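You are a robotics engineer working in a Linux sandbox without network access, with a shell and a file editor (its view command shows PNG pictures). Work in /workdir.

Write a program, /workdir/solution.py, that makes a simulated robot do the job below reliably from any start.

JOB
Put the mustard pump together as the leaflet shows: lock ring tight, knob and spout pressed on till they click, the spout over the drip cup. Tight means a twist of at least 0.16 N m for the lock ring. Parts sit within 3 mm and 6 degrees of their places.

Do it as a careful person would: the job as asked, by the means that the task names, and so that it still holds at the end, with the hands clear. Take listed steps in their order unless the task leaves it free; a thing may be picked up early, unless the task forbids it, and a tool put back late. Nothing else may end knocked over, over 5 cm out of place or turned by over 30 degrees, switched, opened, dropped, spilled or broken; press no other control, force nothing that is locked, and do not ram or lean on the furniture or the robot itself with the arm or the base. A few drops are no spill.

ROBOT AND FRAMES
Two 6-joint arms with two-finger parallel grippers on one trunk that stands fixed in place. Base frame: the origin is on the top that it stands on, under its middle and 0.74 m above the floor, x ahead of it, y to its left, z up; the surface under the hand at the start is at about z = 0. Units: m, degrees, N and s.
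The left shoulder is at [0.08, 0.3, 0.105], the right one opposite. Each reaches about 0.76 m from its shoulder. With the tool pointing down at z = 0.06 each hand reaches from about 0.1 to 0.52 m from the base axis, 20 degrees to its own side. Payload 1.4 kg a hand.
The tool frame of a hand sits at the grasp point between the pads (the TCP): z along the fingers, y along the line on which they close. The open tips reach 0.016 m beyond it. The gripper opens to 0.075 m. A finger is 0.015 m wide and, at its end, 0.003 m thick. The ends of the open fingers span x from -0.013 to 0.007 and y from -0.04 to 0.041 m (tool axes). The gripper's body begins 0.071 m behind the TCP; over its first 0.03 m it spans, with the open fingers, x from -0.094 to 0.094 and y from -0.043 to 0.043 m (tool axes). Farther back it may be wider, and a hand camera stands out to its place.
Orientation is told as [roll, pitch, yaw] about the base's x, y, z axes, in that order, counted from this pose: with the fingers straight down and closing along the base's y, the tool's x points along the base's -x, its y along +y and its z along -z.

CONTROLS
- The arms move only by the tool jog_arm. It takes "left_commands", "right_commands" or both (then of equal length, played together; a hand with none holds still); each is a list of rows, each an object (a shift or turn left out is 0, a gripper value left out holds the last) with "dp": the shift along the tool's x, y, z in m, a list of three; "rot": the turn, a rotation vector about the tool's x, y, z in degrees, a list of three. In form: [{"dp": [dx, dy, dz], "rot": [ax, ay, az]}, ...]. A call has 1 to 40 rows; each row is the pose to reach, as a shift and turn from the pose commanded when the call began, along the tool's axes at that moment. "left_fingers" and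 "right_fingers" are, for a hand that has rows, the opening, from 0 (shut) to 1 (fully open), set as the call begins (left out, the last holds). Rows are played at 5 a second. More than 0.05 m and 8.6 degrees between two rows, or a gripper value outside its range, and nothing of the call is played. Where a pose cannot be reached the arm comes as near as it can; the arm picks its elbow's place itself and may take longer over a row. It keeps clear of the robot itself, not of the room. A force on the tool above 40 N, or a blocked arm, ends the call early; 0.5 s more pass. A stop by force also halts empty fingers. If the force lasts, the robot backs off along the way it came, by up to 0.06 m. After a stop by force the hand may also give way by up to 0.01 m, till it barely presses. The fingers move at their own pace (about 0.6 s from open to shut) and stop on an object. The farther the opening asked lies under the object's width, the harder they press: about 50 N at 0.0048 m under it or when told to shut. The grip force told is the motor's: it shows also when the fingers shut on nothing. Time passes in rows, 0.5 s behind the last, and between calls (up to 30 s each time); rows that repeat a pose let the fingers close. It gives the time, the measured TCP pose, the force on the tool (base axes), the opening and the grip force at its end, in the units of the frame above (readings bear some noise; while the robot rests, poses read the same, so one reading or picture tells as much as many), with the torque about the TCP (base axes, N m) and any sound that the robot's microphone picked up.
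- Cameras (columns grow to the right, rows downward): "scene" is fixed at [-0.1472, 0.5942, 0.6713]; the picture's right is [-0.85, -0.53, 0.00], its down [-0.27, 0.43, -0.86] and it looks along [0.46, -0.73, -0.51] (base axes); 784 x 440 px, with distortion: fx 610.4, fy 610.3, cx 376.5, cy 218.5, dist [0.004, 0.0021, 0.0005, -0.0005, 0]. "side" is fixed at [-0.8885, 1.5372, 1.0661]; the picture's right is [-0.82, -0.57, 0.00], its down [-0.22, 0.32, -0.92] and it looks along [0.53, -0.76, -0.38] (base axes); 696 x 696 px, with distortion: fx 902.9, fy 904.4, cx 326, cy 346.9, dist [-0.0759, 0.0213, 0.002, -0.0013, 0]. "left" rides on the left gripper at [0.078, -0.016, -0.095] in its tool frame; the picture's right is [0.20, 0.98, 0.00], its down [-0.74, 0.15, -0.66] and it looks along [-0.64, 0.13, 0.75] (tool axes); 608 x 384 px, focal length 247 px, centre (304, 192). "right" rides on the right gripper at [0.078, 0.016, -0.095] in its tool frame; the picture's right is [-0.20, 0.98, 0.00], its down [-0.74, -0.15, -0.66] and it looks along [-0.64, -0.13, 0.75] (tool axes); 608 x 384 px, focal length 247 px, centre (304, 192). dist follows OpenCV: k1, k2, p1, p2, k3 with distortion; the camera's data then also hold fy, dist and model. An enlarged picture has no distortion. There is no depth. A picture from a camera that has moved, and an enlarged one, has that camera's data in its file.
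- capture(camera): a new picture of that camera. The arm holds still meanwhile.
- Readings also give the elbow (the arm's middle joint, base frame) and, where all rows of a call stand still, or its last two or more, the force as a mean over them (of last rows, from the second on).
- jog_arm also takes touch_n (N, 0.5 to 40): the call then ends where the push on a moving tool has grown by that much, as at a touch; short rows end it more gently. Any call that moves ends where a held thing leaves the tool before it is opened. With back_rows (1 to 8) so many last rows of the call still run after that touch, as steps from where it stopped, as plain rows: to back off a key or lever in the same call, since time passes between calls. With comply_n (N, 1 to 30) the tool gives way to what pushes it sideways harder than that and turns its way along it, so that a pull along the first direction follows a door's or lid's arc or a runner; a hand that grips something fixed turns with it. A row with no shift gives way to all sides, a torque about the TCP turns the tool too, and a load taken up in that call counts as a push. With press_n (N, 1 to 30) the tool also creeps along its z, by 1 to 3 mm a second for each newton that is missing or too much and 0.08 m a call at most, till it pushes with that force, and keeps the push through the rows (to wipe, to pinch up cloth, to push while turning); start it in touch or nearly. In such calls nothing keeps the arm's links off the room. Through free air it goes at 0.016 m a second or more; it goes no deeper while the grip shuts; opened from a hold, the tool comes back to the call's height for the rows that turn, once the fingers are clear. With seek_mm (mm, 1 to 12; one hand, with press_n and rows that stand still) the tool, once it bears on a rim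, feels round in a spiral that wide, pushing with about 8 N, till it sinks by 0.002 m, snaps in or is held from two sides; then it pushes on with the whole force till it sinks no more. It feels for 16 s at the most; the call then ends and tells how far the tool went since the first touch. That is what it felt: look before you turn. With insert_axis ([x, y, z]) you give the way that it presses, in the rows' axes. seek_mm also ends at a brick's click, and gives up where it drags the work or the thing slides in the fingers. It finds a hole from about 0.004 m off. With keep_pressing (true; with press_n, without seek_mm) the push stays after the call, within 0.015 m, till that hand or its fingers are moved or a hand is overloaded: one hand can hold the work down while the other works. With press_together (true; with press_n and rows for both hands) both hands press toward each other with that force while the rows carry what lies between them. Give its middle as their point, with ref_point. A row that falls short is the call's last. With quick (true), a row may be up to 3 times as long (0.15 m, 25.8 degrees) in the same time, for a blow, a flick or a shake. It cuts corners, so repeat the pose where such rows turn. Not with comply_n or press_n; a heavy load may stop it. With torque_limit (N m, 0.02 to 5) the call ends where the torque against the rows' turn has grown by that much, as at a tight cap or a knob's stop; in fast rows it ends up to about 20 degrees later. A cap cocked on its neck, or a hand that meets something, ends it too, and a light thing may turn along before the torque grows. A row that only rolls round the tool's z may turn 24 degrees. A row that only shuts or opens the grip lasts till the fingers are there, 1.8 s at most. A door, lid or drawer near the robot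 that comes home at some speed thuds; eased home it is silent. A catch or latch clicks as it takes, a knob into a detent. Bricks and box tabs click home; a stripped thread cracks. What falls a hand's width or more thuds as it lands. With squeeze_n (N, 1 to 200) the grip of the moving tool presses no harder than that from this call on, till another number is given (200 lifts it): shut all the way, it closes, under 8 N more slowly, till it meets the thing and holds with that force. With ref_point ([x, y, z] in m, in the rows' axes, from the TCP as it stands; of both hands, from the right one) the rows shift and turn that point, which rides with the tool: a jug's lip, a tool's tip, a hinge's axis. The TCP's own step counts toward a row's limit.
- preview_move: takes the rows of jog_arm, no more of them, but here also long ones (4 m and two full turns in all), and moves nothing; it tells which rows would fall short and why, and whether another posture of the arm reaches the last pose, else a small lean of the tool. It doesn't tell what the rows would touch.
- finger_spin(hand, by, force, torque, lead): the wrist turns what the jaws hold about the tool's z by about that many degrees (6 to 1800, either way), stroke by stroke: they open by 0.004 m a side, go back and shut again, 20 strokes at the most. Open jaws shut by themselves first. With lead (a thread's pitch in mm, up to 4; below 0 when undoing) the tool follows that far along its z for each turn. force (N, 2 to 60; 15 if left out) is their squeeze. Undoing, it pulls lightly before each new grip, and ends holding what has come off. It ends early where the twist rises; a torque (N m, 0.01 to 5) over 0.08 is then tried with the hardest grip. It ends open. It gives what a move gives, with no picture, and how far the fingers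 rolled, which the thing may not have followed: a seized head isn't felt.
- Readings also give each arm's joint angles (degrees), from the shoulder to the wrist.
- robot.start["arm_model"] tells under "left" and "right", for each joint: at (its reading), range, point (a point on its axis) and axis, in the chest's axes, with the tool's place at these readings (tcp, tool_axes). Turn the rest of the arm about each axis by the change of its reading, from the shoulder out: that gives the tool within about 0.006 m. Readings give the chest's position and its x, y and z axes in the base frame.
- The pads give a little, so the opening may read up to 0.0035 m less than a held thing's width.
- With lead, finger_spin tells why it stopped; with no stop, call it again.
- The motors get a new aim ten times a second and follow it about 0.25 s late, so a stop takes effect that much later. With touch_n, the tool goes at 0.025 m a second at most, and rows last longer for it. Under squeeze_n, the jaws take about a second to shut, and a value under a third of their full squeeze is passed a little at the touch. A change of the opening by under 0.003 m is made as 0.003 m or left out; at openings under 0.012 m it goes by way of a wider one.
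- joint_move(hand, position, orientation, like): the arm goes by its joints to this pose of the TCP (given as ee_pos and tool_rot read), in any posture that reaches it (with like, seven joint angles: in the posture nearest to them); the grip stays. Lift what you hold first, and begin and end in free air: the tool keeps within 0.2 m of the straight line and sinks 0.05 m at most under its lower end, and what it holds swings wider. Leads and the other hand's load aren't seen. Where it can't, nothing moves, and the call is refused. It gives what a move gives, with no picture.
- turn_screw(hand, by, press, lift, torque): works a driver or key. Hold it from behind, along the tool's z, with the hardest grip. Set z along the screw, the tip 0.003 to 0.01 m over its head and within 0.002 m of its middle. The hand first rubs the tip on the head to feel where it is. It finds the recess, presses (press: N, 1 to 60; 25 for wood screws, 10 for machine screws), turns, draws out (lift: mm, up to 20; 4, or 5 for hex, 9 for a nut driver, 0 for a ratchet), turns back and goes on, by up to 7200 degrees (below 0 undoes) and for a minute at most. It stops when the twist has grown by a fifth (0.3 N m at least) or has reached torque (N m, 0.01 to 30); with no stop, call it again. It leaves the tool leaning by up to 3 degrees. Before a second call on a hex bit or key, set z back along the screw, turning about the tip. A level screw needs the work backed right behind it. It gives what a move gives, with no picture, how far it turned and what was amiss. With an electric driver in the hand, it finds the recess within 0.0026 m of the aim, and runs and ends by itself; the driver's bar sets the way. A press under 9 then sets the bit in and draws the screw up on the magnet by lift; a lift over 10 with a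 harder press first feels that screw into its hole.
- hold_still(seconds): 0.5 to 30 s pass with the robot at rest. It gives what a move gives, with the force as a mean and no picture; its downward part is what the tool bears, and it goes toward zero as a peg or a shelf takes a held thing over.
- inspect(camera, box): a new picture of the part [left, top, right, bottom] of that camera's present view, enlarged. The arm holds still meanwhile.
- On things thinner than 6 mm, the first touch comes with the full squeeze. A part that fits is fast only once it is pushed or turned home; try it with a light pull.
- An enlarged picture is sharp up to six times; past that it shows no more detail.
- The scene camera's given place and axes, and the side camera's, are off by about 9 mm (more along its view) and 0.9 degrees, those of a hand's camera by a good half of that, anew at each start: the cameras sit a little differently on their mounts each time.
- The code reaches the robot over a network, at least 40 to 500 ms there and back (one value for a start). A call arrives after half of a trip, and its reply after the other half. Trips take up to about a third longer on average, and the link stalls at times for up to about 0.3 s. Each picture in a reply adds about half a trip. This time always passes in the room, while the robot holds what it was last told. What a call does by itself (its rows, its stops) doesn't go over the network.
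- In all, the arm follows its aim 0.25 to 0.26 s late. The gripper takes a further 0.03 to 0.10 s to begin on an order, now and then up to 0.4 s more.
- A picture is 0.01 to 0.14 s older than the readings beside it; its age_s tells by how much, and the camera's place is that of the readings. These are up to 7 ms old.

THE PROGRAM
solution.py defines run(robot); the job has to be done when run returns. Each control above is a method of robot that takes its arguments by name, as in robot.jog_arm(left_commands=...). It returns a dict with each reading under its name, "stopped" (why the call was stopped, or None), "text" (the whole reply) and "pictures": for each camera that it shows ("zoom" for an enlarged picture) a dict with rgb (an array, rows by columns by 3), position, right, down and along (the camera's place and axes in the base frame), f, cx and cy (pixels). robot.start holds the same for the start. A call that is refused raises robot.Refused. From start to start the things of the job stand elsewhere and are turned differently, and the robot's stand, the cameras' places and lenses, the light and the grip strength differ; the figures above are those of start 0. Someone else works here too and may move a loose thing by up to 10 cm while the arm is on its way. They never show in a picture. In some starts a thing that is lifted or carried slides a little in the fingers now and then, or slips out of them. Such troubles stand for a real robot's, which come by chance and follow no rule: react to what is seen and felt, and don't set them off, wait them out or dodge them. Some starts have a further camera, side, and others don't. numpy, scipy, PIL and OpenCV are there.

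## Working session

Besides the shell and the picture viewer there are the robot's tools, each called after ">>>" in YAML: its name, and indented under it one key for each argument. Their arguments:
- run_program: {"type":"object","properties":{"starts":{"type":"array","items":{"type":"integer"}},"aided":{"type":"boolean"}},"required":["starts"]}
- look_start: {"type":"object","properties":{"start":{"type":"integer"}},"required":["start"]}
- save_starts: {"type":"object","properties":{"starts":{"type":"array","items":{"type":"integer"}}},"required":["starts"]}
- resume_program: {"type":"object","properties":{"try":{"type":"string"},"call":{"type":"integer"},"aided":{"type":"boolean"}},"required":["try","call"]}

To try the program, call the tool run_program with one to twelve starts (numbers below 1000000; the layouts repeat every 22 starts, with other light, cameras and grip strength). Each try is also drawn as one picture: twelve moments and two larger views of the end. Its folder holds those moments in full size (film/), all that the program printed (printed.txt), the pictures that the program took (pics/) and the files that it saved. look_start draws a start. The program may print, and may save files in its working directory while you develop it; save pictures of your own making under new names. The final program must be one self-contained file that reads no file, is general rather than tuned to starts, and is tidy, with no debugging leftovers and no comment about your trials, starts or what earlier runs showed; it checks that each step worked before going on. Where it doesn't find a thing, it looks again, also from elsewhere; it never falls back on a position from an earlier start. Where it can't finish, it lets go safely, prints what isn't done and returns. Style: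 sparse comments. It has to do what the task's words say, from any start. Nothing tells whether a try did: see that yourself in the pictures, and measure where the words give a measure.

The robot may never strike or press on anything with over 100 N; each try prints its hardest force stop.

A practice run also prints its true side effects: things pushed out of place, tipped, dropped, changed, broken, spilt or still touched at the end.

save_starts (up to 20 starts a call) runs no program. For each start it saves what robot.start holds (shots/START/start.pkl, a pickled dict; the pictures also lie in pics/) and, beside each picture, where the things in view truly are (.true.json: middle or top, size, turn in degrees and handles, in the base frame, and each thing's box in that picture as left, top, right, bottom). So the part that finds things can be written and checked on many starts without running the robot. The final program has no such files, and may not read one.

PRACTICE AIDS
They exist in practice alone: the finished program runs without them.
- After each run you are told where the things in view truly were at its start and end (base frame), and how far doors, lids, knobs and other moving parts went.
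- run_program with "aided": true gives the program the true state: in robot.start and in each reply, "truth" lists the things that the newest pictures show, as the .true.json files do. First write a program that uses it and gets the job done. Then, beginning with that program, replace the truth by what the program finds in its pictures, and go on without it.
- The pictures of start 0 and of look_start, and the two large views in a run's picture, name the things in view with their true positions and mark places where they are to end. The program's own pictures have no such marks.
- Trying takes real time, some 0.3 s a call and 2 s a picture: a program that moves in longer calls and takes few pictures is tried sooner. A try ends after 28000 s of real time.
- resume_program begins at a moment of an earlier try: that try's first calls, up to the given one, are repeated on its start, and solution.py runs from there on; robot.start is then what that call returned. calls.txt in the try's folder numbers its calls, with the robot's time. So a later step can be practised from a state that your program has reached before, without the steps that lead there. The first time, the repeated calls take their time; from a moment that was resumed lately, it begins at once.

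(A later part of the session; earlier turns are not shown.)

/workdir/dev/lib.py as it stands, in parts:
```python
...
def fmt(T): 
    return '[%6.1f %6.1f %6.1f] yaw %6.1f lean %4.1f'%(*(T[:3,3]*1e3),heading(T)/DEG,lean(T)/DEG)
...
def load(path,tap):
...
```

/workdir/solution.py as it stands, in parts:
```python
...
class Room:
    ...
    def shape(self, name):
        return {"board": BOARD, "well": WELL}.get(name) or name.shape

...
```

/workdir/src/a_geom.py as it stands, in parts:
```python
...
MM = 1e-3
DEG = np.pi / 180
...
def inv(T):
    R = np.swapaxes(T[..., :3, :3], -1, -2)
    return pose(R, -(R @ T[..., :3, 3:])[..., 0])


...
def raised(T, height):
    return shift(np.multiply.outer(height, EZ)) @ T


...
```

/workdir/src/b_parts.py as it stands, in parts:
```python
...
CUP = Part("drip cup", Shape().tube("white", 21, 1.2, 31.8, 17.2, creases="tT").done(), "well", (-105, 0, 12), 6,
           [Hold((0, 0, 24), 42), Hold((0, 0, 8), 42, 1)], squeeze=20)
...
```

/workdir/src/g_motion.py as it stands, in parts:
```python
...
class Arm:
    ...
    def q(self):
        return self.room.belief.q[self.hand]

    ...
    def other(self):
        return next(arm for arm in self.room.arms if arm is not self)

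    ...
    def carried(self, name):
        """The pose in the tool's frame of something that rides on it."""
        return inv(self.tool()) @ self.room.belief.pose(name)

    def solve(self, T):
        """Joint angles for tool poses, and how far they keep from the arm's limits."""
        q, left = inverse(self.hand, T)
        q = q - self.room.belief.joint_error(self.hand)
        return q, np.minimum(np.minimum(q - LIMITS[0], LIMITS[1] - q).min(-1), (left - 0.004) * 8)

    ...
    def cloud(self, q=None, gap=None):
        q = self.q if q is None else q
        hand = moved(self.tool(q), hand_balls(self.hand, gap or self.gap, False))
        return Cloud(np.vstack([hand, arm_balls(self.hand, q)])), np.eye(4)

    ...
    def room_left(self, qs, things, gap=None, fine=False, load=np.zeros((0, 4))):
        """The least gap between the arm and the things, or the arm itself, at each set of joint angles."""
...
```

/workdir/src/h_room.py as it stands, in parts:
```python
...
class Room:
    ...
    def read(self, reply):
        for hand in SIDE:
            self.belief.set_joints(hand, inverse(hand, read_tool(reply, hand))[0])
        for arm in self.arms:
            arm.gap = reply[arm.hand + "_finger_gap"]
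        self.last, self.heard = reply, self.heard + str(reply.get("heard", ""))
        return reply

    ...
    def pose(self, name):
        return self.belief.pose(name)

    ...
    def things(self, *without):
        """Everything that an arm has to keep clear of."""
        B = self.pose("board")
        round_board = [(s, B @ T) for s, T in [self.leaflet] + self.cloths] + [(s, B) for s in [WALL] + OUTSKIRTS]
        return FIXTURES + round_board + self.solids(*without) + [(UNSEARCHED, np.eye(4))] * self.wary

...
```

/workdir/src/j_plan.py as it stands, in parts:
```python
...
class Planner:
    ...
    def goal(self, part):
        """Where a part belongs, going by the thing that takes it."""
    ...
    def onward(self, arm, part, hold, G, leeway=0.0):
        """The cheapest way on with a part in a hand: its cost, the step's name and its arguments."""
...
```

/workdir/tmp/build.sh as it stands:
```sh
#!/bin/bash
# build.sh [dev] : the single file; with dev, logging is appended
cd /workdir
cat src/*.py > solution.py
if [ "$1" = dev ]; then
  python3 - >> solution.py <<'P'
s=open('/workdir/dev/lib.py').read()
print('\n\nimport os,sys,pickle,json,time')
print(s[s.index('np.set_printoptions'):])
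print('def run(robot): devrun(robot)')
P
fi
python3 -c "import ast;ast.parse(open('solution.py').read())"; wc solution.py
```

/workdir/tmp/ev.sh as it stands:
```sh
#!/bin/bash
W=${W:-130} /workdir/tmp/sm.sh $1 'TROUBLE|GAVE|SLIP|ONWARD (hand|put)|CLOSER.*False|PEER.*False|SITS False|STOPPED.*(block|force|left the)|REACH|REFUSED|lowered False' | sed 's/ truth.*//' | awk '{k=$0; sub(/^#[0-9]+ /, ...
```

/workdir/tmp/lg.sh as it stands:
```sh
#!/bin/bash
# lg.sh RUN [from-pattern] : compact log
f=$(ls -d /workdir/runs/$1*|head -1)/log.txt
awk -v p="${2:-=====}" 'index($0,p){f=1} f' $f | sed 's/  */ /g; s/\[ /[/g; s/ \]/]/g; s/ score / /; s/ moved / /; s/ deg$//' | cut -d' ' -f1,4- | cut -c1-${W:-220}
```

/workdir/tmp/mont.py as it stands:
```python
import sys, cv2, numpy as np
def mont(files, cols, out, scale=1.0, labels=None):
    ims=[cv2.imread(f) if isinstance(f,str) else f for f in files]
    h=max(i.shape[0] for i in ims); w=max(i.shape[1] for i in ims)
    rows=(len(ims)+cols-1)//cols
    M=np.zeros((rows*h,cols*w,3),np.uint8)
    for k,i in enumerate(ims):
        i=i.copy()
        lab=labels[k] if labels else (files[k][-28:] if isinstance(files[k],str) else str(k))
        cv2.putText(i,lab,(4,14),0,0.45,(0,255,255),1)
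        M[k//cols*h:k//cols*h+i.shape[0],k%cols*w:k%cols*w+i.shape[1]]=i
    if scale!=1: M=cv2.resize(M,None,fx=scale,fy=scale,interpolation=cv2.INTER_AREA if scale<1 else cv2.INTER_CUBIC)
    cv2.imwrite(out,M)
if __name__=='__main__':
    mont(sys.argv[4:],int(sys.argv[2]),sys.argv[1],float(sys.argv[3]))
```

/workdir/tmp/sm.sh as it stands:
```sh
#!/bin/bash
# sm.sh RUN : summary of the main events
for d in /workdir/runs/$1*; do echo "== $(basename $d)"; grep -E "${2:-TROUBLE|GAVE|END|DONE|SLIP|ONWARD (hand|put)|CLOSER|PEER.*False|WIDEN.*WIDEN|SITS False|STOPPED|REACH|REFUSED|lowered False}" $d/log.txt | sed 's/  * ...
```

>>> run_program:
  starts: [110,111,114,115,116,117]

```text
start 110: the simulator could not run this start; take another

start 111: the program ran to its end; ended at 1022 s after 458 calls; force stops 0; side effects: none; picture: runs/046_start111/film.png
truly, at the start (base frame, m): drip cup middle [0.436, -0.462, 0.028], turned 138.0 degrees; pump lid middle [0.344, 0.044, 0.029], turned 159.0 degrees; pump barrel middle [0.147, -0.104, 0.018], turned -83.0 degrees; valve ball middle [0.29, -0.32, 0.03], turned 90.0 degrees; pump spring middle [0.39, -0.08, 0.057], turned -90.0 degrees; lock ring middle [0.308, -0.537, 0.012], turned -2.0 degrees; pump knob middle [0.349, -0.461, 0.028], turned 81.0 degrees; pump spout middle [0.348, -0.4, 0.021], turned -76.0 degrees; red napkin middle [0.481, 0.276, 0.018], its own corners [[0.499, 0.269, 0.008], [0.533, 0.195, 0.01], [0.459, 0.161, 0.001], [0.379, 0.378, 0.001]], 33% lying open; blue peg tin middle [0.27, 0.34, 0.015], turned -90.0 degrees; clothes peg middle [0.26, 0.245, 0.006], turned -90.0 degrees; mustard well middle [0.34, -0.205, 0.077], turned -90.0 degrees; blue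 drying board middle [0.375, -0.205, 0.019], turned -90.0 degrees; green fry carton middle [0.37, 0.54, 0.012], turned -90.0 degrees; yellow t-shirt middle [0.341, -0.682, 0.032], its own corners (two of the hem, then the upper outer ends) [[0.345, -0.761, 0.001], [0.337, -0.689, 0.001], [0.439, -0.633, 0.001], [0.264, -0.737, 0.001]], the middle of its top edge [0.363, -0.598, 0.005], 21% lying open; red fry carton middle [0.21, 0.54, 0.012], turned -90.0 degrees
truly, at the end (base frame, m): drip cup middle [0.271, -0.205, 0.04], turned 164.0 degrees; pump lid middle [0.376, -0.205, 0.151], turned -89.0 degrees; pump barrel middle [0.394, -0.205, 0.112], turned 75.0 degrees; valve ball middle [0.394, -0.205, 0.061], turned -176.0 degrees; pump spring middle [0.394, -0.204, 0.104], turned -81.0 degrees; pump plunger middle [0.394, -0.205, 0.189], turned -141.0 degrees; lock ring middle [0.394, -0.205, 0.169], turned 44.0 degrees; pump knob middle [0.394, -0.205, 0.233], turned 161.0 degrees; pump spout middle [0.303, -0.205, 0.19], turned -91.0 degrees; yellow t-shirt middle [0.341, -0.682, 0.032], its own corners (two of the hem, then the upper outer ends) [[0.345, -0.761, 0.001], [0.337, -0.689, 0.001], [0.439, -0.633, 0.001], [0.264, -0.737, 0.001]], the middle of its top edge [0.363, -0.598, 0.005], 21% lying open; green fry carton middle [0.37, 0.54, 0.012], turned -90.0 degrees; pizza box lid flap middle [0.285, 0.625, 0.002], turned to 0.0 degrees (shut 90.0, open 0.0); pizza box left lid wing middle [0.393, 0.735, 0.002], turned to 0.0 degrees (shut 90.0, open 0.0); red fry carton middle [0.21, 0.54, 0.012], turned -90.0 degrees; pizza box lid middle [0.285, 0.738, 0.002], turned to 0.0 degrees (shut 90.0, open 0.0); pizza box right lid wing middle [0.177,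 0.735, 0.002], turned to 0.0 degrees (shut 90.0, open 0.0)
truly, parts that move: pizza box lid flap turns from 90 (shut) to 0 (open) degrees: 0 at the start, 0 to 0 on the way, 0 at the end; pizza box lid turns from 90 (shut) to 0 (open) degrees: 0 at the start, 0 to 0 on the way, 0 at the end; pizza box right lid wing turns from 90 (shut) to 0 (open) degrees: 0 at the start, 0 to 0 on the way, 0 at the end; pizza box left back ear turns from 90 (shut) to 0 (open) degrees: 0 at the start, 0 to 0 on the way, 0 at the end; pizza box left lid wing turns from 90 (shut) to 0 (open) degrees: 0 at the start, 0 to 0 on the way, 0 at the end
The pump is put together.

start 114: the program ran to its end; ended at 1251 s after 544 calls; force stops 0; side effects: none; picture: runs/046_start114/film.png
truly, at the start (base frame, m): drip cup middle [0.307, -0.457, 0.028], turned 60.0 degrees; pump lid middle [0.311, 0.02, 0.029], turned 90.0 degrees; pump barrel middle [0.178, -0.083, 0.076], turned 45.0 degrees; valve ball middle [0.24, -0.32, 0.03], turned 90.0 degrees; pump spring middle [0.34, -0.08, 0.057], turned -90.0 degrees; pump plunger middle [0.462, -0.361, 0.052], turned 38.0 degrees; lock ring middle [0.232, -0.462, 0.024], turned 103.0 degrees; pump knob middle [0.381, -0.589, 0.016], turned -144.0 degrees; pump spout middle [0.316, -0.314, 0.021], turned -76.0 degrees; red napkin middle [0.431, 0.276, 0.018], its own corners [[0.449, 0.269, 0.008], [0.483, 0.195, 0.01], [0.409, 0.161, 0.001], [0.329, 0.378, 0.001]], 33% lying open; yellow t-shirt middle [0.291, -0.682, 0.032], its own corners (two of the hem, then the upper outer ends) [[0.295, -0.761, 0.001], [0.287, -0.689, 0.001], [0.389, -0.633, 0.001], [0.214, -0.737, 0.001]], the middle of its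 top edge [0.313, -0.598, 0.005], 21% lying open; blue peg tin middle [0.22, 0.34, 0.015], turned -90.0 degrees; clothes peg middle [0.21, 0.245, 0.006], turned -90.0 degrees; green fry carton middle [0.32, 0.54, 0.012], turned -90.0 degrees; red fry carton middle [0.16, 0.54, 0.012], turned -90.0 degrees; mustard well middle [0.29, -0.205, 0.077], turned -90.0 degrees
truly, at the end (base frame, m): drip cup middle [0.22, -0.204, 0.04], turned -61.0 degrees; pump lid middle [0.324, -0.205, 0.151], turned -90.0 degrees; pump barrel middle [0.342, -0.205, 0.112], turned 14.0 degrees; pump spring middle [0.341, -0.205, 0.104], turned -88.0 degrees; pump plunger middle [0.342, -0.205, 0.189], turned 61.0 degrees; lock ring middle [0.342, -0.205, 0.169], turned 151.0 degrees; pump knob middle [0.342, -0.205, 0.232], turned -46.0 degrees; pump spout middle [0.252, -0.205, 0.19], turned -91.0 degrees; yellow t-shirt middle [0.291, -0.682, 0.032], its own corners (two of the hem, then the upper outer ends) [[0.295, -0.761, 0.001], [0.287, -0.689, 0.001], [0.389, -0.633, 0.001], [0.214, -0.737, 0.001]], the middle of its top edge [0.313, -0.598, 0.005], 21% lying open; green fry carton middle [0.32, 0.54, 0.012], turned -90.0 degrees; pizza box left lid wing middle [0.343, 0.735, 0.002], turned to 0.0 degrees (shut 90.0, open 0.0); pizza box lid flap middle [0.235, 0.625, 0.002], turned to 0.0 degrees (shut 90.0, open 0.0); pizza box lid middle [0.235, 0.738, 0.002], turned to 0.0 degrees (shut 90.0, open 0.0); red fry carton middle [0.16, 0.54, 0.012], turned -90.0 degrees; pizza box left back ear middle [0.353, 0.857, 0.002], turned to 0.0 degrees (shut 90.0, open 0.0); box leaflet middle [0.569, 0.89, 0.133], turned -90.0 degrees
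truly, parts that move: pizza box left lid wing turns from 90 (shut) to 0 (open) degrees: 0 at the start, 0 to 0 on the way, 0 at the end; pizza box lid flap turns from 90 (shut) to 0 (open) degrees: 0 at the start, 0 to 0 on the way, 0 at the end; pizza box lid turns from 90 (shut) to 0 (open) degrees: 0 at the start, 0 to 0 on the way, 0 at the end; pizza box left back ear turns from 90 (shut) to 0 (open) degrees: 0 at the start, 0 to 0 on the way, 0 at the end
The pump is put together.

start 115: the program ran to its end; ended at 1151 s after 511 calls; force stops 0; side effects: none; picture: runs/046_start115/film.png
truly, at the start (base frame, m): drip cup middle [0.327, -0.351, 0.028], turned 124.0 degrees; pump lid middle [0.396, 0.05, 0.029], turned -80.0 degrees; pump barrel middle [0.248, -0.008, 0.076], turned -7.0 degrees; valve ball middle [0.24, -0.32, 0.03], turned 90.0 degrees; pump spring middle [0.34, -0.08, 0.057], turned -90.0 degrees; pump plunger middle [0.46, -0.495, 0.052], turned 12.0 degrees; lock ring middle [0.226, -0.461, 0.024], turned 42.0 degrees; pump knob middle [0.331, -0.49, 0.028], turned 76.0 degrees; pump spout middle [0.475, -0.346, 0.019], turned 0.0 degrees; red napkin middle [0.431, 0.276, 0.018], its own corners [[0.449, 0.269, 0.008], [0.483, 0.195, 0.01], [0.409, 0.161, 0.001], [0.329, 0.378, 0.001]], 33% lying open; blue peg tin middle [0.22, 0.34, 0.015], turned -90.0 degrees; clothes peg middle [0.21, 0.245, 0.006], turned -90.0 degrees; yellow t-shirt middle [0.291, -0.682, 0.032], its own corners (two of the hem, then the upper outer ends) [[0.295, -0.761, 0.001], [0.287, -0.689, 0.001], [0.389, -0.633, 0.001], [0.214, -0.737, 0.001]], the middle of its top edge [0.313, -0.598, 0.005], 21% lying open; green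 fry carton middle [0.32, 0.54, 0.012], turned -90.0 degrees; red fry carton middle [0.16, 0.54, 0.012], turned -90.0 degrees; mustard well middle [0.29, -0.205, 0.077], turned -90.0 degrees
truly, at the end (base frame, m): drip cup middle [0.22, -0.205, 0.04], turned -76.0 degrees; pump lid middle [0.326, -0.206, 0.151], turned -90.0 degrees; pump barrel middle [0.343, -0.206, 0.112], turned -65.0 degrees; pump spring middle [0.343, -0.206, 0.104], turned -88.0 degrees; pump plunger middle [0.343, -0.206, 0.189], turned 62.0 degrees; lock ring middle [0.344, -0.206, 0.169], turned 95.0 degrees; pump knob middle [0.343, -0.206, 0.233], turned 135.0 degrees; pump spout middle [0.253, -0.205, 0.19], turned -92.0 degrees; green fry carton middle [0.32, 0.54, 0.012], turned -90.0 degrees; yellow t-shirt middle [0.291, -0.682, 0.032], its own corners (two of the hem, then the upper outer ends) [[0.295, -0.761, 0.001], [0.287, -0.689, 0.001], [0.389, -0.633, 0.001], [0.214, -0.737, 0.001]], the middle of its top edge [0.313, -0.598, 0.005], 21% lying open; pizza box left lid wing middle [0.343, 0.735, 0.002], turned to 0.0 degrees (shut 90.0, open 0.0); pizza box lid flap middle [0.235, 0.625, 0.002], turned to 0.0 degrees (shut 90.0, open 0.0); pizza box lid middle [0.235, 0.738, 0.002], turned to 0.0 degrees (shut 90.0, open 0.0); red fry carton middle [0.16, 0.54, 0.012], turned -90.0 degrees; pizza box left back ear middle [0.353, 0.857, 0.002], turned to 0.0 degrees (shut 90.0, open 0.0); box leaflet middle [0.569, 0.89, 0.133], turned -90.0 degrees
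truly, parts that move: pizza box left lid wing turns from 90 (shut) to 0 (open) degrees: 0 at the start, 0 to 0 on the way, 0 at the end; pizza box lid flap turns from 90 (shut) to 0 (open) degrees: 0 at the start, 0 to 0 on the way, 0 at the end; pizza box lid turns from 90 (shut) to 0 (open) degrees: 0 at the start, 0 to 0 on the way, 0 at the end; pizza box left back ear turns from 90 (shut) to 0 (open) degrees: 0 at the start, 0 to 0 on the way, 0 at the end
The pump is put together.

start 116: the program ran to its end; ended at 970 s after 471 calls; force stops 0; side effects: none; picture: runs/046_start116/film.png
truly, at the start (base frame, m): drip cup middle [0.461, -0.355, 0.028], turned -54.0 degrees; pump lid middle [0.483, 0.078, 0.029], turned 177.0 degrees; pump barrel middle [0.192, -0.028, 0.064], turned -69.0 degrees; valve ball middle [0.29, -0.27, 0.03], turned 90.0 degrees; pump spring middle [0.39, -0.03, 0.057], turned -90.0 degrees; pump plunger middle [0.561, -0.026, 0.034], turned -49.0 degrees; lock ring middle [0.268, -0.441, 0.024], turned -177.0 degrees; pump knob middle [0.523, -0.278, 0.028], turned 2.0 degrees; pump spout middle [0.491, -0.442, 0.019], turned -56.0 degrees; red napkin middle [0.481, 0.326, 0.018], its own corners [[0.499, 0.319, 0.008], [0.533, 0.245, 0.01], [0.459, 0.211, 0.001], [0.379, 0.428, 0.001]], 33% lying open; mustard well middle [0.34, -0.155, 0.077], turned -90.0 degrees; clothes peg middle [0.26, 0.295, 0.006], turned -90.0 degrees; blue drying board middle [0.375, -0.155, 0.019], turned -90.0 degrees; blue peg tin middle [0.27, 0.39, 0.015], turned -90.0 degrees; pump leaflet middle [0.661, -0.159, 0.133], turned -89.0 degrees; green fry carton middle [0.37, 0.59, 0.012], turned -90.0 degrees
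truly, at the end (base frame, m): drip cup middle [0.271, -0.154, 0.04], turned -24.0 degrees; pump lid middle [0.375, -0.155, 0.151], turned -91.0 degrees; pump barrel middle [0.394, -0.155, 0.112], turned -117.0 degrees; pump spring middle [0.394, -0.155, 0.104], turned -81.0 degrees; pump plunger middle [0.394, -0.155, 0.189], turned -22.0 degrees; lock ring middle [0.393, -0.155, 0.169], turned -145.0 degrees; pump knob middle [0.394, -0.155, 0.232], turned 14.0 degrees; pump spout middle [0.303, -0.154, 0.19], turned -91.0 degrees; green fry carton middle [0.37, 0.59, 0.012], turned -90.0 degrees; yellow t-shirt middle [0.341, -0.632, 0.032], its own corners (two of the hem, then the upper outer ends) [[0.345, -0.711, 0.001], [0.337, -0.639, 0.001], [0.439, -0.583, 0.001], [0.264, -0.687, 0.001]], the middle of its top edge [0.363, -0.548, 0.005], 21% lying open; pizza box lid flap middle [0.285, 0.675, 0.002], turned to 0.0 degrees (shut 90.0, open 0.0); red fry carton middle [0.21, 0.59, 0.012], turned -90.0 degrees; pizza box left lid wing middle [0.393, 0.785, 0.002], turned to 0.0 degrees (shut 90.0, open 0.0); blue peg tin middle [0.27, 0.39, 0.015], turned -90.0 degrees; pizza box lid middle [0.285, 0.788, 0.002], turned to 0.0 degrees (shut 90.0, open 0.0); red napkin middle [0.481, 0.326, 0.018], its own corners [[0.499, 0.319, 0.008], [0.533, 0.245, 0.01], [0.459, 0.211, 0.001], [0.379, 0.428, 0.001]], 33% lying open
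truly, parts that move: pizza box lid flap turns from 90 (shut) to 0 (open) degrees: 0 at the start, 0 to 0 on the way, 0 at the end; pizza box left lid wing turns from 90 (shut) to 0 (open) degrees: 0 at the start, 0 to 0 on the way, 0 at the end; pizza box lid turns from 90 (shut) to 0 (open) degrees: 0 at the start, 0 to 0 on the way, 0 at the end
The pump is put together.

start 117: the program ran to its end; ended at 1053 s after 500 calls; force stops 0; side effects: none; picture: runs/046_start117/film.png
truly, at the start (base frame, m): drip cup middle [0.477, -0.441, 0.028], turned -61.0 degrees; pump lid middle [0.463, 0.118, 0.029], turned -19.0 degrees; pump barrel middle [0.305, 0.049, 0.076], turned 117.0 degrees; valve ball middle [0.29, -0.27, 0.03], turned 90.0 degrees; pump spring middle [0.39, -0.03, 0.057], turned -90.0 degrees; pump plunger middle [0.505, -0.177, 0.052], turned -90.0 degrees; lock ring middle [0.254, -0.335, 0.024], turned -7.0 degrees; pump knob middle [0.37, -0.41, 0.028], turned -90.0 degrees; pump spout middle [0.494, -0.33, 0.021], turned -16.0 degrees; red napkin middle [0.481, 0.326, 0.018], its own corners [[0.499, 0.319, 0.008], [0.533, 0.245, 0.01], [0.459, 0.211, 0.001], [0.379, 0.428, 0.001]], 33% lying open; mustard well middle [0.34, -0.155, 0.077], turned -90.0 degrees; clothes peg middle [0.26, 0.295, 0.006], turned -90.0 degrees; blue drying board middle [0.375, -0.155, 0.019], turned -90.0 degrees; blue peg tin middle [0.27, 0.39, 0.015], turned -90.0 degrees; pump leaflet middle [0.659, -0.151, 0.133], turned -90.0 degrees; green fry carton middle [0.37, 0.59, 0.012], turned -90.0 degrees
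truly, at the end (base frame, m): drip cup middle [0.27, -0.156, 0.04], turned -138.0 degrees; pump lid middle [0.375, -0.155, 0.151], turned -91.0 degrees; pump barrel middle [0.392, -0.155, 0.112], turned 86.0 degrees; valve ball middle [0.392, -0.155, 0.061], turned -148.0 degrees; pump spring middle [0.392, -0.154, 0.104], turned -50.0 degrees; pump plunger middle [0.393, -0.155, 0.189], turned -135.0 degrees; lock ring middle [0.393, -0.155, 0.169], turned 20.0 degrees; pump knob middle [0.393, -0.155, 0.232], turned -39.0 degrees; pump spout middle [0.302, -0.155, 0.19], turned -89.0 degrees; yellow t-shirt middle [0.341, -0.632, 0.032], its own corners (two of the hem, then the upper outer ends) [[0.345, -0.711, 0.001], [0.337, -0.639, 0.001], [0.439, -0.583, 0.001], [0.264, -0.687, 0.001]], the middle of its top edge [0.363, -0.548, 0.005], 21% lying open; blue peg tin middle [0.27, 0.39, 0.015], turned -90.0 degrees; red napkin middle [0.481, 0.326, 0.018], its own corners [[0.499, 0.319, 0.008], [0.533, 0.245, 0.01], [0.459, 0.211, 0.001], [0.379, 0.428, 0.001]], 33% lying open; clothes peg middle [0.26, 0.295, 0.006], turned -90.0 degrees
truly, parts that move: pizza box lid flap turns from 90 (shut) to 0 (open) degrees: 0 at the start, 0 to 0 on the way, 0 at the end; pizza box lid turns from 90 (shut) to 0 (open) degrees: 0 at the start, 0 to 0 on the way, 0 at the end; pizza box left lid wing turns from 90 (shut) to 0 (open) degrees: 0 at the start, 0 to 0 on the way, 0 at the end
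The pump is put together.
```

```bash
cd /workdir; cp solution.py tmp/good_046.py; python3 -c "
import cv2
im=cv2.imread('runs/046_start115/film.png'); print(im.shape); h=im.shape[0]; cv2.imwrite('tmp/m.jpg',im[int(h*.55):])"
```

```text
(1000, 1280, 3)
```

View /workdir/tmp/m.jpg

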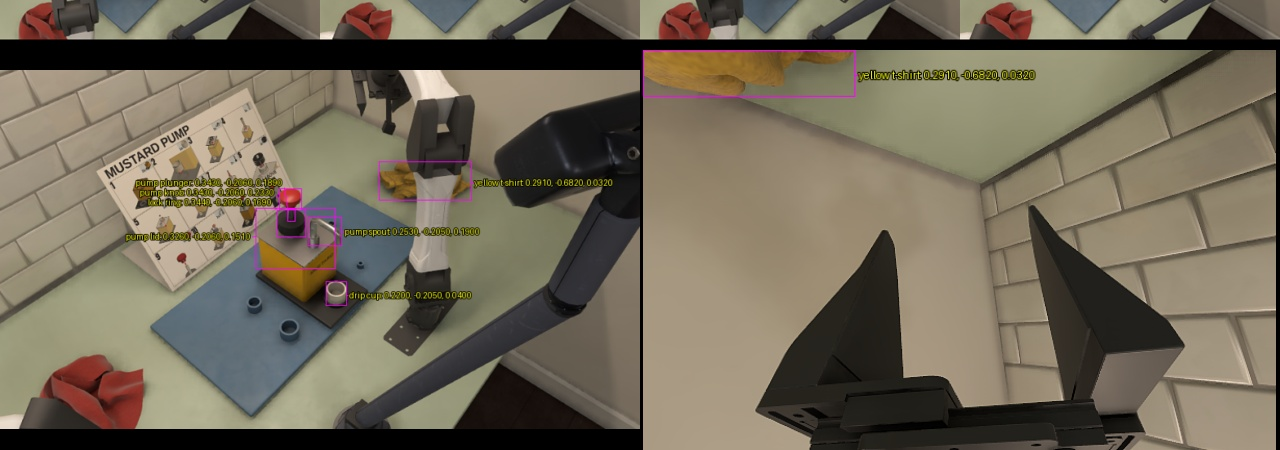

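```bash
cd /workdir; tmp/build.sh dev
```

```text
  2402  15533 126913 solution.py
```

>>> run_program:
  starts: [46,68,90,112,56,78,100,122]

```text
start 46: the simulator could not run this start; take another

start 68: the simulator could not run this start; take another

start 90: the simulator could not run this start; take another

start 112: the program ran to its end; ended at 1014 s after 485 calls; force stops 0; side effects: none; picture: runs/047_start112/film.png
truly, at the start (base frame, m): drip cup middle [0.465, -0.569, 0.023], turned -70.0 degrees; pump lid middle [0.379, -0.004, 0.029], turned -35.0 degrees; pump barrel middle [0.161, 0.041, 0.018], turned -120.0 degrees; valve ball middle [0.29, -0.37, 0.03], turned 90.0 degrees; pump spring middle [0.39, -0.13, 0.057], turned -90.0 degrees; pump plunger middle [0.478, -0.441, 0.052], turned 104.0 degrees; lock ring middle [0.264, -0.484, 0.024], turned -134.0 degrees; pump knob middle [0.34, -0.552, 0.028], turned 169.0 degrees; pump spout middle [0.38, -0.39, 0.021], turned 120.0 degrees; red napkin middle [0.481, 0.226, 0.018], its own corners [[0.499, 0.219, 0.008], [0.533, 0.145, 0.01], [0.459, 0.111, 0.001], [0.379, 0.328, 0.001]], 33% lying open; blue peg tin middle [0.27, 0.29, 0.015], turned -90.0 degrees; clothes peg middle [0.26, 0.195, 0.006], turned -90.0 degrees; green fry carton middle [0.37, 0.49, 0.012], turned -90.0 degrees; yellow t-shirt middle [0.341, -0.732, 0.032], its own corners (two of the hem, then the upper outer ends) [[0.345, -0.811, 0.001], [0.337, -0.739, 0.001], [0.439, -0.683, 0.001], [0.264, -0.787, 0.001]], the middle of its top edge [0.363, -0.648, 0.005], 21% lying open; red fry carton middle [0.21, 0.49, 0.012], turned -90.0 degrees; pizza box lid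 flap middle [0.285, 0.575, 0.002], turned to 0.0 degrees (shut 90.0, open 0.0)
truly, at the end (base frame, m): drip cup middle [0.276, -0.261, 0.04], turned -37.0 degrees; pump lid middle [0.38, -0.264, 0.151], turned -92.0 degrees; pump barrel middle [0.399, -0.264, 0.112], turned 56.0 degrees; valve ball middle [0.399, -0.264, 0.061], turned 33.0 degrees; pump spring middle [0.4, -0.264, 0.104], turned -102.0 degrees; pump plunger middle [0.399, -0.264, 0.189], turned 133.0 degrees; lock ring middle [0.398, -0.265, 0.169], turned -119.0 degrees; pump knob middle [0.399, -0.264, 0.233], turned -142.0 degrees; pump spout middle [0.308, -0.261, 0.19], turned -93.0 degrees; green fry carton middle [0.37, 0.49, 0.012], turned -90.0 degrees; pizza box left lid wing middle [0.393, 0.685, 0.002], turned to 0.0 degrees (shut 90.0, open 0.0); yellow t-shirt middle [0.341, -0.732, 0.032], its own corners (two of the hem, then the upper outer ends) [[0.345, -0.811, 0.001], [0.337, -0.739, 0.001], [0.439, -0.683, 0.001], [0.264, -0.787, 0.001]], the middle of its top edge [0.363, -0.648, 0.005], 21% lying open; pizza box lid flap middle [0.285, 0.575, 0.002], turned to 0.0 degrees (shut 90.0, open 0.0); pizza box lid middle [0.285, 0.688, 0.002], turned to 0.0 degrees (shut 90.0, open 0.0); red fry carton middle [0.21, 0.49, 0.012], turned -90.0 degrees; pizza box right lid wing middle [0.177, 0.685, 0.002], turned to 0.0 degrees (shut 90.0, open 0.0)
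truly, parts that move: pizza box lid flap turns from 90 (shut) to 0 (open) degrees: 0 at the start, 0 to 0 on the way, 0 at the end; pizza box left lid wing turns from 90 (shut) to 0 (open) degrees: 0 at the start, 0 to 0 on the way, 0 at the end; pizza box lid turns from 90 (shut) to 0 (open) degrees: 0 at the start, 0 to 0 on the way, 0 at the end; pizza box right lid wing turns from 90 (shut) to 0 (open) degrees: 0 at the start, 0 to 0 on the way, 0 at the end; pizza box back wall turns from 90 (shut) to 0 (open) degrees: -0 at the start, -0 to -0 on the way, -0 at the end; pizza box left back ear turns from 90 (shut) to 0 (open) degrees: 0 at the start, 0 to 0 on the way, 0 at the end
left []

start 56: the simulator could not run this start; take another

start 78: the simulator could not run this start; take another

start 100: the simulator could not run this start; take another

start 122: the program ran to its end; ended at 1847 s after 761 calls; force stops 0; side effects: none; picture: runs/047_start122/film.png
truly, at the start (base frame, m): drip cup middle [0.427, -0.434, 0.028], turned 47.0 degrees; pump lid middle [0.281, 0.017, 0.029], turned 176.0 degrees; pump barrel middle [0.098, -0.135, 0.018], turned -88.0 degrees; valve ball middle [0.241, -0.37, 0.03], turned 84.0 degrees; pump spring middle [0.34, -0.13, 0.057], turned -90.0 degrees; pump plunger middle [0.532, -0.515, 0.01], turned 97.0 degrees; lock ring middle [0.232, -0.435, 0.024], turned 76.0 degrees; pump knob middle [0.352, -0.498, 0.028], turned -78.0 degrees; pump spout middle [0.431, -0.366, 0.021], turned 113.0 degrees; red napkin middle [0.431, 0.226, 0.018], its own corners [[0.449, 0.219, 0.008], [0.483, 0.145, 0.01], [0.409, 0.111, 0.001], [0.329, 0.328, 0.001]], 33% lying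 open; blue peg tin middle [0.22, 0.29, 0.015], turned -90.0 degrees; green fry carton middle [0.32, 0.49, 0.012], turned -90.0 degrees; clothes peg middle [0.21, 0.195, 0.006], turned -90.0 degrees; yellow t-shirt middle [0.291, -0.732, 0.032], its own corners (two of the hem, then the upper outer ends) [[0.295, -0.811, 0.001], [0.287, -0.739, 0.001], [0.389, -0.683, 0.001], [0.214, -0.787, 0.001]], the middle of its top edge [0.313, -0.648, 0.005], 21% lying open; red fry carton middle [0.16, 0.49, 0.012], turned -90.0 degrees; mustard well middle [0.299, -0.268, 0.077], turned -84.0 degrees
truly, at the end (base frame, m): drip cup middle [0.23, -0.276, 0.04], turned -34.0 degrees; pump lid middle [0.334, -0.265, 0.151], turned -84.0 degrees; pump barrel middle [0.352, -0.263, 0.112], turned -14.0 degrees; valve ball middle [0.352, -0.263, 0.061], turned 109.0 degrees; pump spring middle [0.352, -0.263, 0.104], turned -104.0 degrees; pump plunger middle [0.353, -0.263, 0.189], turned 89.0 degrees; lock ring middle [0.352, -0.264, 0.169], turned 68.0 degrees; pump knob middle [0.353, -0.263, 0.232], turned -42.0 degrees; pump spout middle [0.262, -0.272, 0.19], turned -86.0 degrees; green fry carton middle [0.32, 0.49, 0.012], turned -90.0 degrees; pizza box left lid wing middle [0.343, 0.685, 0.002], turned to 0.0 degrees (shut 90.0, open 0.0); yellow t-shirt middle [0.291, -0.732, 0.032], its own corners (two of the hem, then the upper outer ends) [[0.295, -0.811, 0.001], [0.287, -0.739, 0.001], [0.389, -0.683, 0.001], [0.214, -0.787, 0.001]], the middle of its top edge [0.313, -0.648, 0.005], 21% lying open; pizza box lid flap middle [0.235, 0.575, 0.002], turned to 0.0 degrees (shut 90.0, open 0.0); pizza box lid middle [0.235, 0.688, 0.002], turned to 0.0 degrees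 (shut 90.0, open 0.0); box leaflet middle [0.569, 0.84, 0.133], turned -90.0 degrees; red fry carton middle [0.16, 0.49, 0.012], turned -90.0 degrees
truly, parts that move: pizza box left lid wing turns from 90 (shut) to 0 (open) degrees: 0 at the start, 0 to 0 on the way, 0 at the end; pizza box lid flap turns from 90 (shut) to 0 (open) degrees: 0 at the start, 0 to 0 on the way, 0 at the end; pizza box lid turns from 90 (shut) to 0 (open) degrees: 0 at the start, 0 to 0 on the way, 0 at the end
left []
```

```bash
cd /workdir; W=120 tmp/ev.sh 047; W=150 tmp/lg.sh 047_start122 obs | grep -v travel | head -24; python3 tmp/mont.py tmp/m.jpg 2 0.9 runs/047_start122/pics/000_scene.png runs/047_start112/pics/000_scene.png
```

```text
== 047_start112
#61 SLIP [-.47 .78 -1.1] .82/91 .89/83 ev 61
#67 SLIP [-.43 .25 1.64] .87/83 .92/105 ev 103
#139 SLIP [1.43 .21 6.45] .56/98 .73/105 ev 110
#430 ONWARD hand_over 8.9
#485 t1014 c82
== 047_start122
#56 TROUBLE NoWay no free way for the right arm None
   x2
#62 ONWARD put_down 6.0
#87 TROUBLE NoWay no free way for the right arm None
   x2
#93 ONWARD put_down 6.8
#118 TROUBLE NoWay no free way for the right arm None
   x2
#124 ONWARD put_down 6.8
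#188 ONWARD put_down 5.0
#217 SLIP [-5.57 -.67 1.54] .47/243 .52/244 ev 63
#237 REACH arm can: row 4 (row 4: the arm would meet the robot's body; short by .003 m and .0 degrees)
#237 TROUBLE Stopped the right arm was stopped: out of reach None
#249 REACH arm can: row 1 (row 1: the arm would meet the robot's body; short by .011 m and 1.0 degrees)
#249 TROUBLE Stopped the right arm was stopped: out of reach None
#258 REACH arm can: row 4 (row 4: the arm would meet the robot's body; short by .004 m and .0 degrees)
#258 TROUBLE Stopped the right arm was stopped: out of reach None
#259 REFUSED joint_move it found no way there; nothing moved
   x2
#280 SLIP [2.68 -4.59 8.83] .53/97 .62/104 ev 81
#322 lowered False aside 2.0 h 50.9
#322 TROUBLE Failed the barrel does not go in None
#440 ONWARD hand_over 6.0
#502 TROUBLE Failed the lock ring is not where it was None
#700 ONWARD hand_over 9.8
#739 STOPPED stopped in row 4 (left hand): the arm was blocked; the commanded pose is now the measured 
#741 STOPPED stopped in row 6 (left hand): the arm was blocked; the commanded pose is now the measured 
#743 STOPPED stopped in row 7 (left hand): the arm was blocked; the commanded pose is now the measured 
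   x2
#759 t1846 c134
#8 obs s:well 0.61/180 211.4 | WIDEN | s:board 0.73/366 16.2 | s:well 0.55/184 2.7
#10 obs l:well 0.66/430 37.1 | l:board 0.57/298 2.4 | l:well 0.61/434 0.7
#13 obs l:well 0.53/360 11.5 | l:board 0.63/291 2.1 | l:well 0.55/364 0.8
#15 obs l:well 0.68/372 12.1 | l:board 0.63/279 1.2 | l:well 0.74/372 0.4
#17 obs l:board 0.80/147 8.4
#20 obs l:well 0.65/419 8.3 | l:board 0.49/300 0.6 | l:well 0.66/419 0.9
#25 obs r:well 0.58/441 20.4 | r:board 0.66/223 7.3 | r:well 0.64/442 0.7
#27 obs r:well 0.71/356 3.8 | r:board 0.72/220 3.3 | r:well 0.65/359 0.7
#29 obs r:well 0.65/169 4.0 | r:board 0.61/341 0.9 | r:well 0.65/169 0.7
#31 obs r:well 0.73/161 4.4 | r:board 0.87/124 0.6 | r:well 0.75/162 0.6
#34 obs r:well 0.82/98 3.1 | r:board 0.81/163 0.7 | r:well 0.83/98 0.2
#38 obs r:board 0.99/58 2.6
#41 obs r:well 0.58/185 2.8 | r:board 0.88/127 0.3 | r:well 0.60/182 0.1
#43 obs r:well 0.60/52 0.9 | r:board 0.96/122 0.5 | r:well 0.60/53 0.2
#43 CLOSER plunger True
#43 FOUND [(' cup', [442, -433, 31], 2), ('lid', [297, 19, 29], 1), ('rrel', [113, -133, 18], 87), ('ball', [255, -368, 30], 0), ('ring', [356, -127, 
#43 SAVED s_found
#43 ===== drip cup
#43 GRASP drip cup right 0 tilt 21 [441.8 -433.8 14.1] yaw 72.7 lean 1.7
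#49 obs r:well 0.86/75 4.7 | r:board 0.68/140 5.1 | r:well 0.73/75 0.1 | r:p cup 0.87/169 0.5 | s:p cup 0.78/31 1.8
#49 settle r [-0.28 -1.54 2.54] off [-0.1 -0. -0.2 0.1 -0.1 -0.]
#52 obs r:p cup 0.85/170 1.0
#52 settle r [-0.28 0.26 0.14] off [0. 0. -0.3 0.2 -0. -0.]
#54 obs r:p cup 0.83/178 1.1
```

View /workdir/tmp/m.jpg

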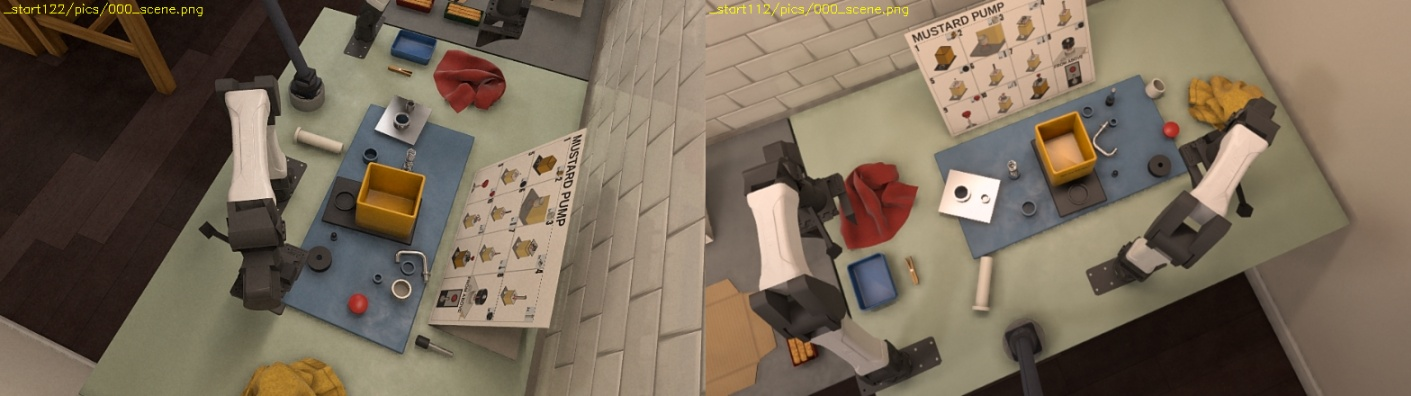

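```bash
cd /workdir; ls runs/047_start122/*.pkl | xargs -n1 basename | tr '\n' ' '; W=170 tmp/lg.sh 047_start122 | awk '{n=substr($1,2)+0} (n>=226&&n<=330)' | grep -v "travel\|obs r:well\|obs s:well"; cat > tmp/t1.py <<'E'
exec(open('/workdir/dev/lib.py').read())
tap=type('T',(),{'start':{'right_ee_pos':0}})(); job=load('runs/047_start122/s_held56.pkl',tap); room=job.room; P=job.plan; part=CUP
print(fmt(room.pose('board')),fmt(room.pose('well')))
arm=room.arms[1]; G=inv(arm.carried(part)); r=P.onward(arm,part,arm.hold,G,1.5*MM); print(r[:2]); spin,drop=r[2:]
for h in (0,.021,.032):
    T=raised(P.goal(part),h)@spin@G; q,m=arm.solve(T); print((q/DEG).round(),m/DEG)
    qs=q[None]; things=room.things(part)+[arm.other.cloud()]
    print([ (round(1e3*arm.room_left(qs,[t],load=arm.load())[0])) for t in things], arm.room_left(qs,things,fine=True), arm.room_left(qs,[]))
E
python3 tmp/t1.py
```

```text
s_ball.pkl s_barrel.pkl s_dripcup.pkl s_found.pkl s_held118.pkl s_held146.pkl s_held188.pkl s_held212.pkl s_held274.pkl s_held378.pkl s_held411.pkl s_held440.pkl s_held535.pkl s_held56.pkl s_held655.pkl s_held700.pkl s_held87.pkl s_knob.pkl s_lid.pkl s_lockring.pkl s_plunger.pkl s_spout.pkl s_spring.pkl #226 glide r z 214.0 [0.73 -0.17 0.7] F [-1.0, 0.2, -1.2] T [0.05, 0.01, -0.04]
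#229 obs l:well 0.65/220 0.6 | s:well 0.75/259 0.5 | r:lid 0.61/303 1.7 | l:lid 0.74/325 0.8 | s:lid 0.72/265 0.5
#229 SITS True aside 1.0 h -0.5
#229 DONE lid [0.2 -0.8 121.5] yaw -0.2 lean 0.2 None
#229 SAVED s_lid
#229 ===== barrel
#229 GRASP barrel right 0 tilt 34 [176.0 -130.6 14.2] yaw -87.2 lean 86.9
#235 obs r:arrel 0.85/197 4.0 | s:arrel 0.75/193 2.9
#235 settle r [-0.24 -0.24 -0.02] off [-0. -0.3 -0.1 -0.2 0.2 -0.2]
#237 obs r:arrel 0.73/180 0.9
#237 REACH arm can: row 4 (row 4: the arm would meet the robot's body; short by 0.003 m and 0.0 degrees)
#237 TROUBLE Stopped the right arm was stopped: out of reach None
#242 grip r 58.5 0.0
#243 glide r z 75.6 [-1.15 2.72 1.45] F [-1.2, -0.1, -0.3] T [0.04, 0.0, 0.0]
#244 obs r:arrel 0.87/194 1.4
#244 GRASP barrel right 0 tilt 21 [175.3 -132.0 15.0] yaw -86.8 lean 86.1
#249 obs r:arrel 0.96/124 0.6 | s:arrel 0.76/193 0.7
#249 REACH arm can: row 1 (row 1: the arm would meet the robot's body; short by 0.011 m and 1.0 degrees)
#249 TROUBLE Stopped the right arm was stopped: out of reach None
#253 obs r:arrel 0.95/124 0.7
#253 GRASP barrel right 0 tilt 35 [175.9 -132.3 15.1] yaw -86.9 lean 86.3
#258 obs r:arrel 0.90/198 2.1 | s:arrel 0.74/193 1.6
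#258 REACH arm can: row 4 (row 4: the arm would meet the robot's body; short by 0.004 m and 0.0 degrees)
#258 TROUBLE Stopped the right arm was stopped: out of reach None
#259 REFUSED joint_move it found no way there; nothing moved
#261 obs r:arrel 0.86/193 0.6
#261 GRASP barrel left 0 tilt 21 [176.3 -132.0 15.4] yaw -86.8 lean 86.0
#261 REFUSED joint_move it found no way there; nothing moved
#268 obs l:arrel 0.80/117 6.2 | s:arrel 0.69/74 2.8
#268 settle l [0.55 -0.97 0.97] off [0.1 0.1 -0.4 0. 0.1 0.2]
#270 obs l:arrel 0.74/122 2.1
#270 settle l [0.27 -0.4 0.48] off [0.1 0.1 -0.4 0. 0. 0.1]
#272 obs l:arrel 0.76/123 1.4
#272 grip l 40.3 51.4
#273 glide l z 80.4 [1.3 -0.31 -2.6] F [-0.3, -4.6, -0.7] T [0.05, -0.03, -0.01]
#274 obs l:arrel 0.74/96 0.8
#274 SAVED s_held274
#274 ONWARD place 3.8
#280 SLIP [2.68 -4.59 8.83] 0.53/97 0.62/104 ev 81
#283 obs l:arrel 0.60/104 0.5 | r:arrel 0.70/164 6.7 | s:arrel 0.83/233 2.8
#283 settle l [0.4 -1.03 -5.54] off [-0.1 -0.4 -0.1 -0.6 -0.1 0.1] dq [0. 0.2 0.3 -0.3 0.1 -0.] q [60. 27. 77. -10. 84. -0.] [-0.2, -1.5, -0.6]
#288 settle l [0.2 -0.02 -1.38] off [-0.1 -0.6 -0.5 -0.5 -0. 0.1]
#293 settle l [0.13 -0.05 0.79] off [-0. -0.7 -0.5 -0.4 0.1 0.]
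#296 settle l [0.4 0.09 0.19] off [-0. -0.7 -0.3 -0.6 0.1 0.]
#298 lower aside 2.0 h 124.4 end 4.0
#299 glide l z 274.6 [0.43 0.04 5.86] F [0.8, -1.4, 0.0] T [-0.02, -0.01, -0.01]
#301 glide l z 261.1 [0.53 1.1 6.62] F [0.8, -0.8, -0.6] T [-0.04, 0.0, -0.01]
#303 glide l z 250.9 [-0.22 1.39 9.1] F [1.1, -0.3, 0.0] T [0.0, 0.07, 0.0]
#305 glide l z 242.1 [-0.08 1.58 9.59] F [0.1, 0.0, 0.6] T [0.05, -0.01, -0.01]
#307 glide l z 234.2 [0.05 1.69 10.65] F [-2.1, 2.2, -1.8] T [-0.03, -0.02, 0.03]
#309 glide l z 227.4 [0.29 1.65 11.69] F [-0.8, 0.6, 0.0] T [-0.04, -0.01, 0.0]
#311 glide l z 222.2 [0.72 1.52 12.62] F [0.6, 0.6, 0.1] T [-0.01, -0.01, 0.02]
#313 glide l z 217.4 [0.33 1.02 12.15] F [0.0, 0.1, 0.1] T [-0.02, -0.01, -0.01]
#315 glide l z 212.9 [0.38 1.37 10.43] F [-0.2, 2.3, -1.0] T [-0.05, -0.03, 0.0]
#317 glide l z 205.6 [0.91 1.34 11.6] F [0.2, -0.4, -0.5] T [0.0, -0.03, 0.01]
#319 glide l z 201.1 [0.29 1.28 13.18] F [-1.0, 0.4, 0.5] T [0.06, 0.02, 0.05]
#321 glide l z 198.0 [0.6 1.17 14.14] F [-0.6, 0.3, 0.5] T [0.06, 0.01, -0.02]
#322 lowered False aside 2.0 h 50.9
#322 TROUBLE Failed the barrel does not go in None
#324 glide l z 293.4 [1.29 0.33 -0.46] F [2.5, -2.5, -0.1] T [0.08, 0.03, 0.02]
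#325 ONWARD place 5.4
[ 340.9 -253.5   -0.0] yaw    0.0 lean  0.0 [ 348.2 -262.8   11.9] yaw    5.7 lean  0.0
(np.float64(2.7666418816286664), 'place')
[-24. -29. 149.  59.  69. 103.] 14.713500821361134
[9, 9, 9, 9, 9, 9, 9, 9, 9, 9, 1, 9, 9, 9, 9, 9, 9, 9, 9, 9] [0.01] [0.01]
[-24. -31. 145.  65.  69. 103.] 14.713500821361134
[9, 9, 9, 9, 9, 9, 9, 9, 9, 9, 9, 9, 9, 9, 9, 9, 9, 9, 9, 9] [0.01] [0.01]
[-24. -31. 143.  68.  69. 103.] 14.713500821361134
[9, 9, 9, 9, 9, 9, 9, 9, 9, 9, 9, 9, 9, 9, 9, 9, 9, 9, 9, 9] [0.01] [0.01]
```

```bash
cd /workdir; W=170 tmp/lg.sh 047_start122 | awk '{n=substr($1,2)+0} (n>=728&&n<=755)' | grep -v "travel\|obs r:well\|obs s:well" | cut -c1-140; sed -n '733,752p' runs/047_start122/calls.txt | cut -c1-60 | tr '\n' ';'; grep -h "SOUND" runs/04[2-7]*/log.txt | cut -d' ' -f4- | sort | uniq -c | sort -rn | head
```

```text
#730 obs l:lid 0.73/54 5.1 | l:unger 0.85/32 0.9 | s:well 0.83!/8 1.2 | s:lid 0.72/149 0.8 | s:unger 0.19!/20 0.1 | l:spout 0.84/169 0.2 | s
#730 settle l [0.21 -0.18 2.34] off [0. 0.3 -0.2 -0.4 0.1 -0.2]
#732 obs l:lid 0.73/75 0.5 | l:unger 0.90/28 1.0 | l:spout 0.87/169 0.2
#732 lower aside 0.6 h 21.5 end 0.0
#733 glide l z 201.8 [0.47 -1.13 5.48] F [-1.4, 1.8, -0.6] T [-0.02, 0.02, 0.04]
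#735 glide l z 190.8 [0.65 -2.04 5.69] F [-0.8, 2.1, -0.6] T [-0.07, -0.07, 0.03]
#735 lowered True aside 3.2 h 1.7
#739 STOPPED stopped in row 4 (left hand): the arm was blocked; the commanded pose is now the measured 
#741 STOPPED stopped in row 6 (left hand): the arm was blocked; the commanded pose is now the measured 
#743 STOPPED stopped in row 7 (left hand): the arm was blocked; the commanded pose is now the measured 
#745 STOPPED stopped in row 7 (left hand): the arm was blocked; the commanded pose is now the measured 
#745 SOUND heard snap
#747 glide l z 193.6 [-0.69 -3.04 2.43] F [0.0, 0.3, -1.9] T [-0.31, 0.03, -0.01]
#749 grip l 23.7 0.1
#750 glide l z 199.9 [1.33 -2.69 -5.67] F [2.1, -2.6, -0.8] T [0.03, -0.02, -0.01]
#753 obs l:lid 0.69/51 2.1 | l:unger 0.83/24 1.2 | s:well 0.99!/7 1.2 | s:lid 0.81/103 1.7 | s:unger 0.16!/20 0.1 | l:spout 0.72/164 2.9 | s
#753 SITS True aside 2.0 h 0.5
#753 DONE spout [-41.8 -1.8 139.3] yaw -2.0 lean 1.1 None
#753 SAVED s_spout
733 1790.4 s jog_arm;734 1797.9 s jog_arm;735 1800.4 s jog_arm;736 1802.1 s jog_arm;737 1803.8 s jog_arm;738 1805.5 s jog_arm;739 1807.8 s jog_arm;740 1808.9 s joint_move;741 1811.5 s jog_arm;742 1812.6 s joint_move;743 1815.4 s jog_arm;744 1816.5 s joint_move;745 1819.3 s jog_arm;746 1820.4 s joint_move;747 1822.3 s jog_arm;748 1823.4 s jog_arm;749 1825.5 s jog_arm;750 1828.6 s jog_arm;751 1829.0 s inspect;752 1829.6 s inspect;     31 SOUND heard snap
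     15 SOUND heard thud
```

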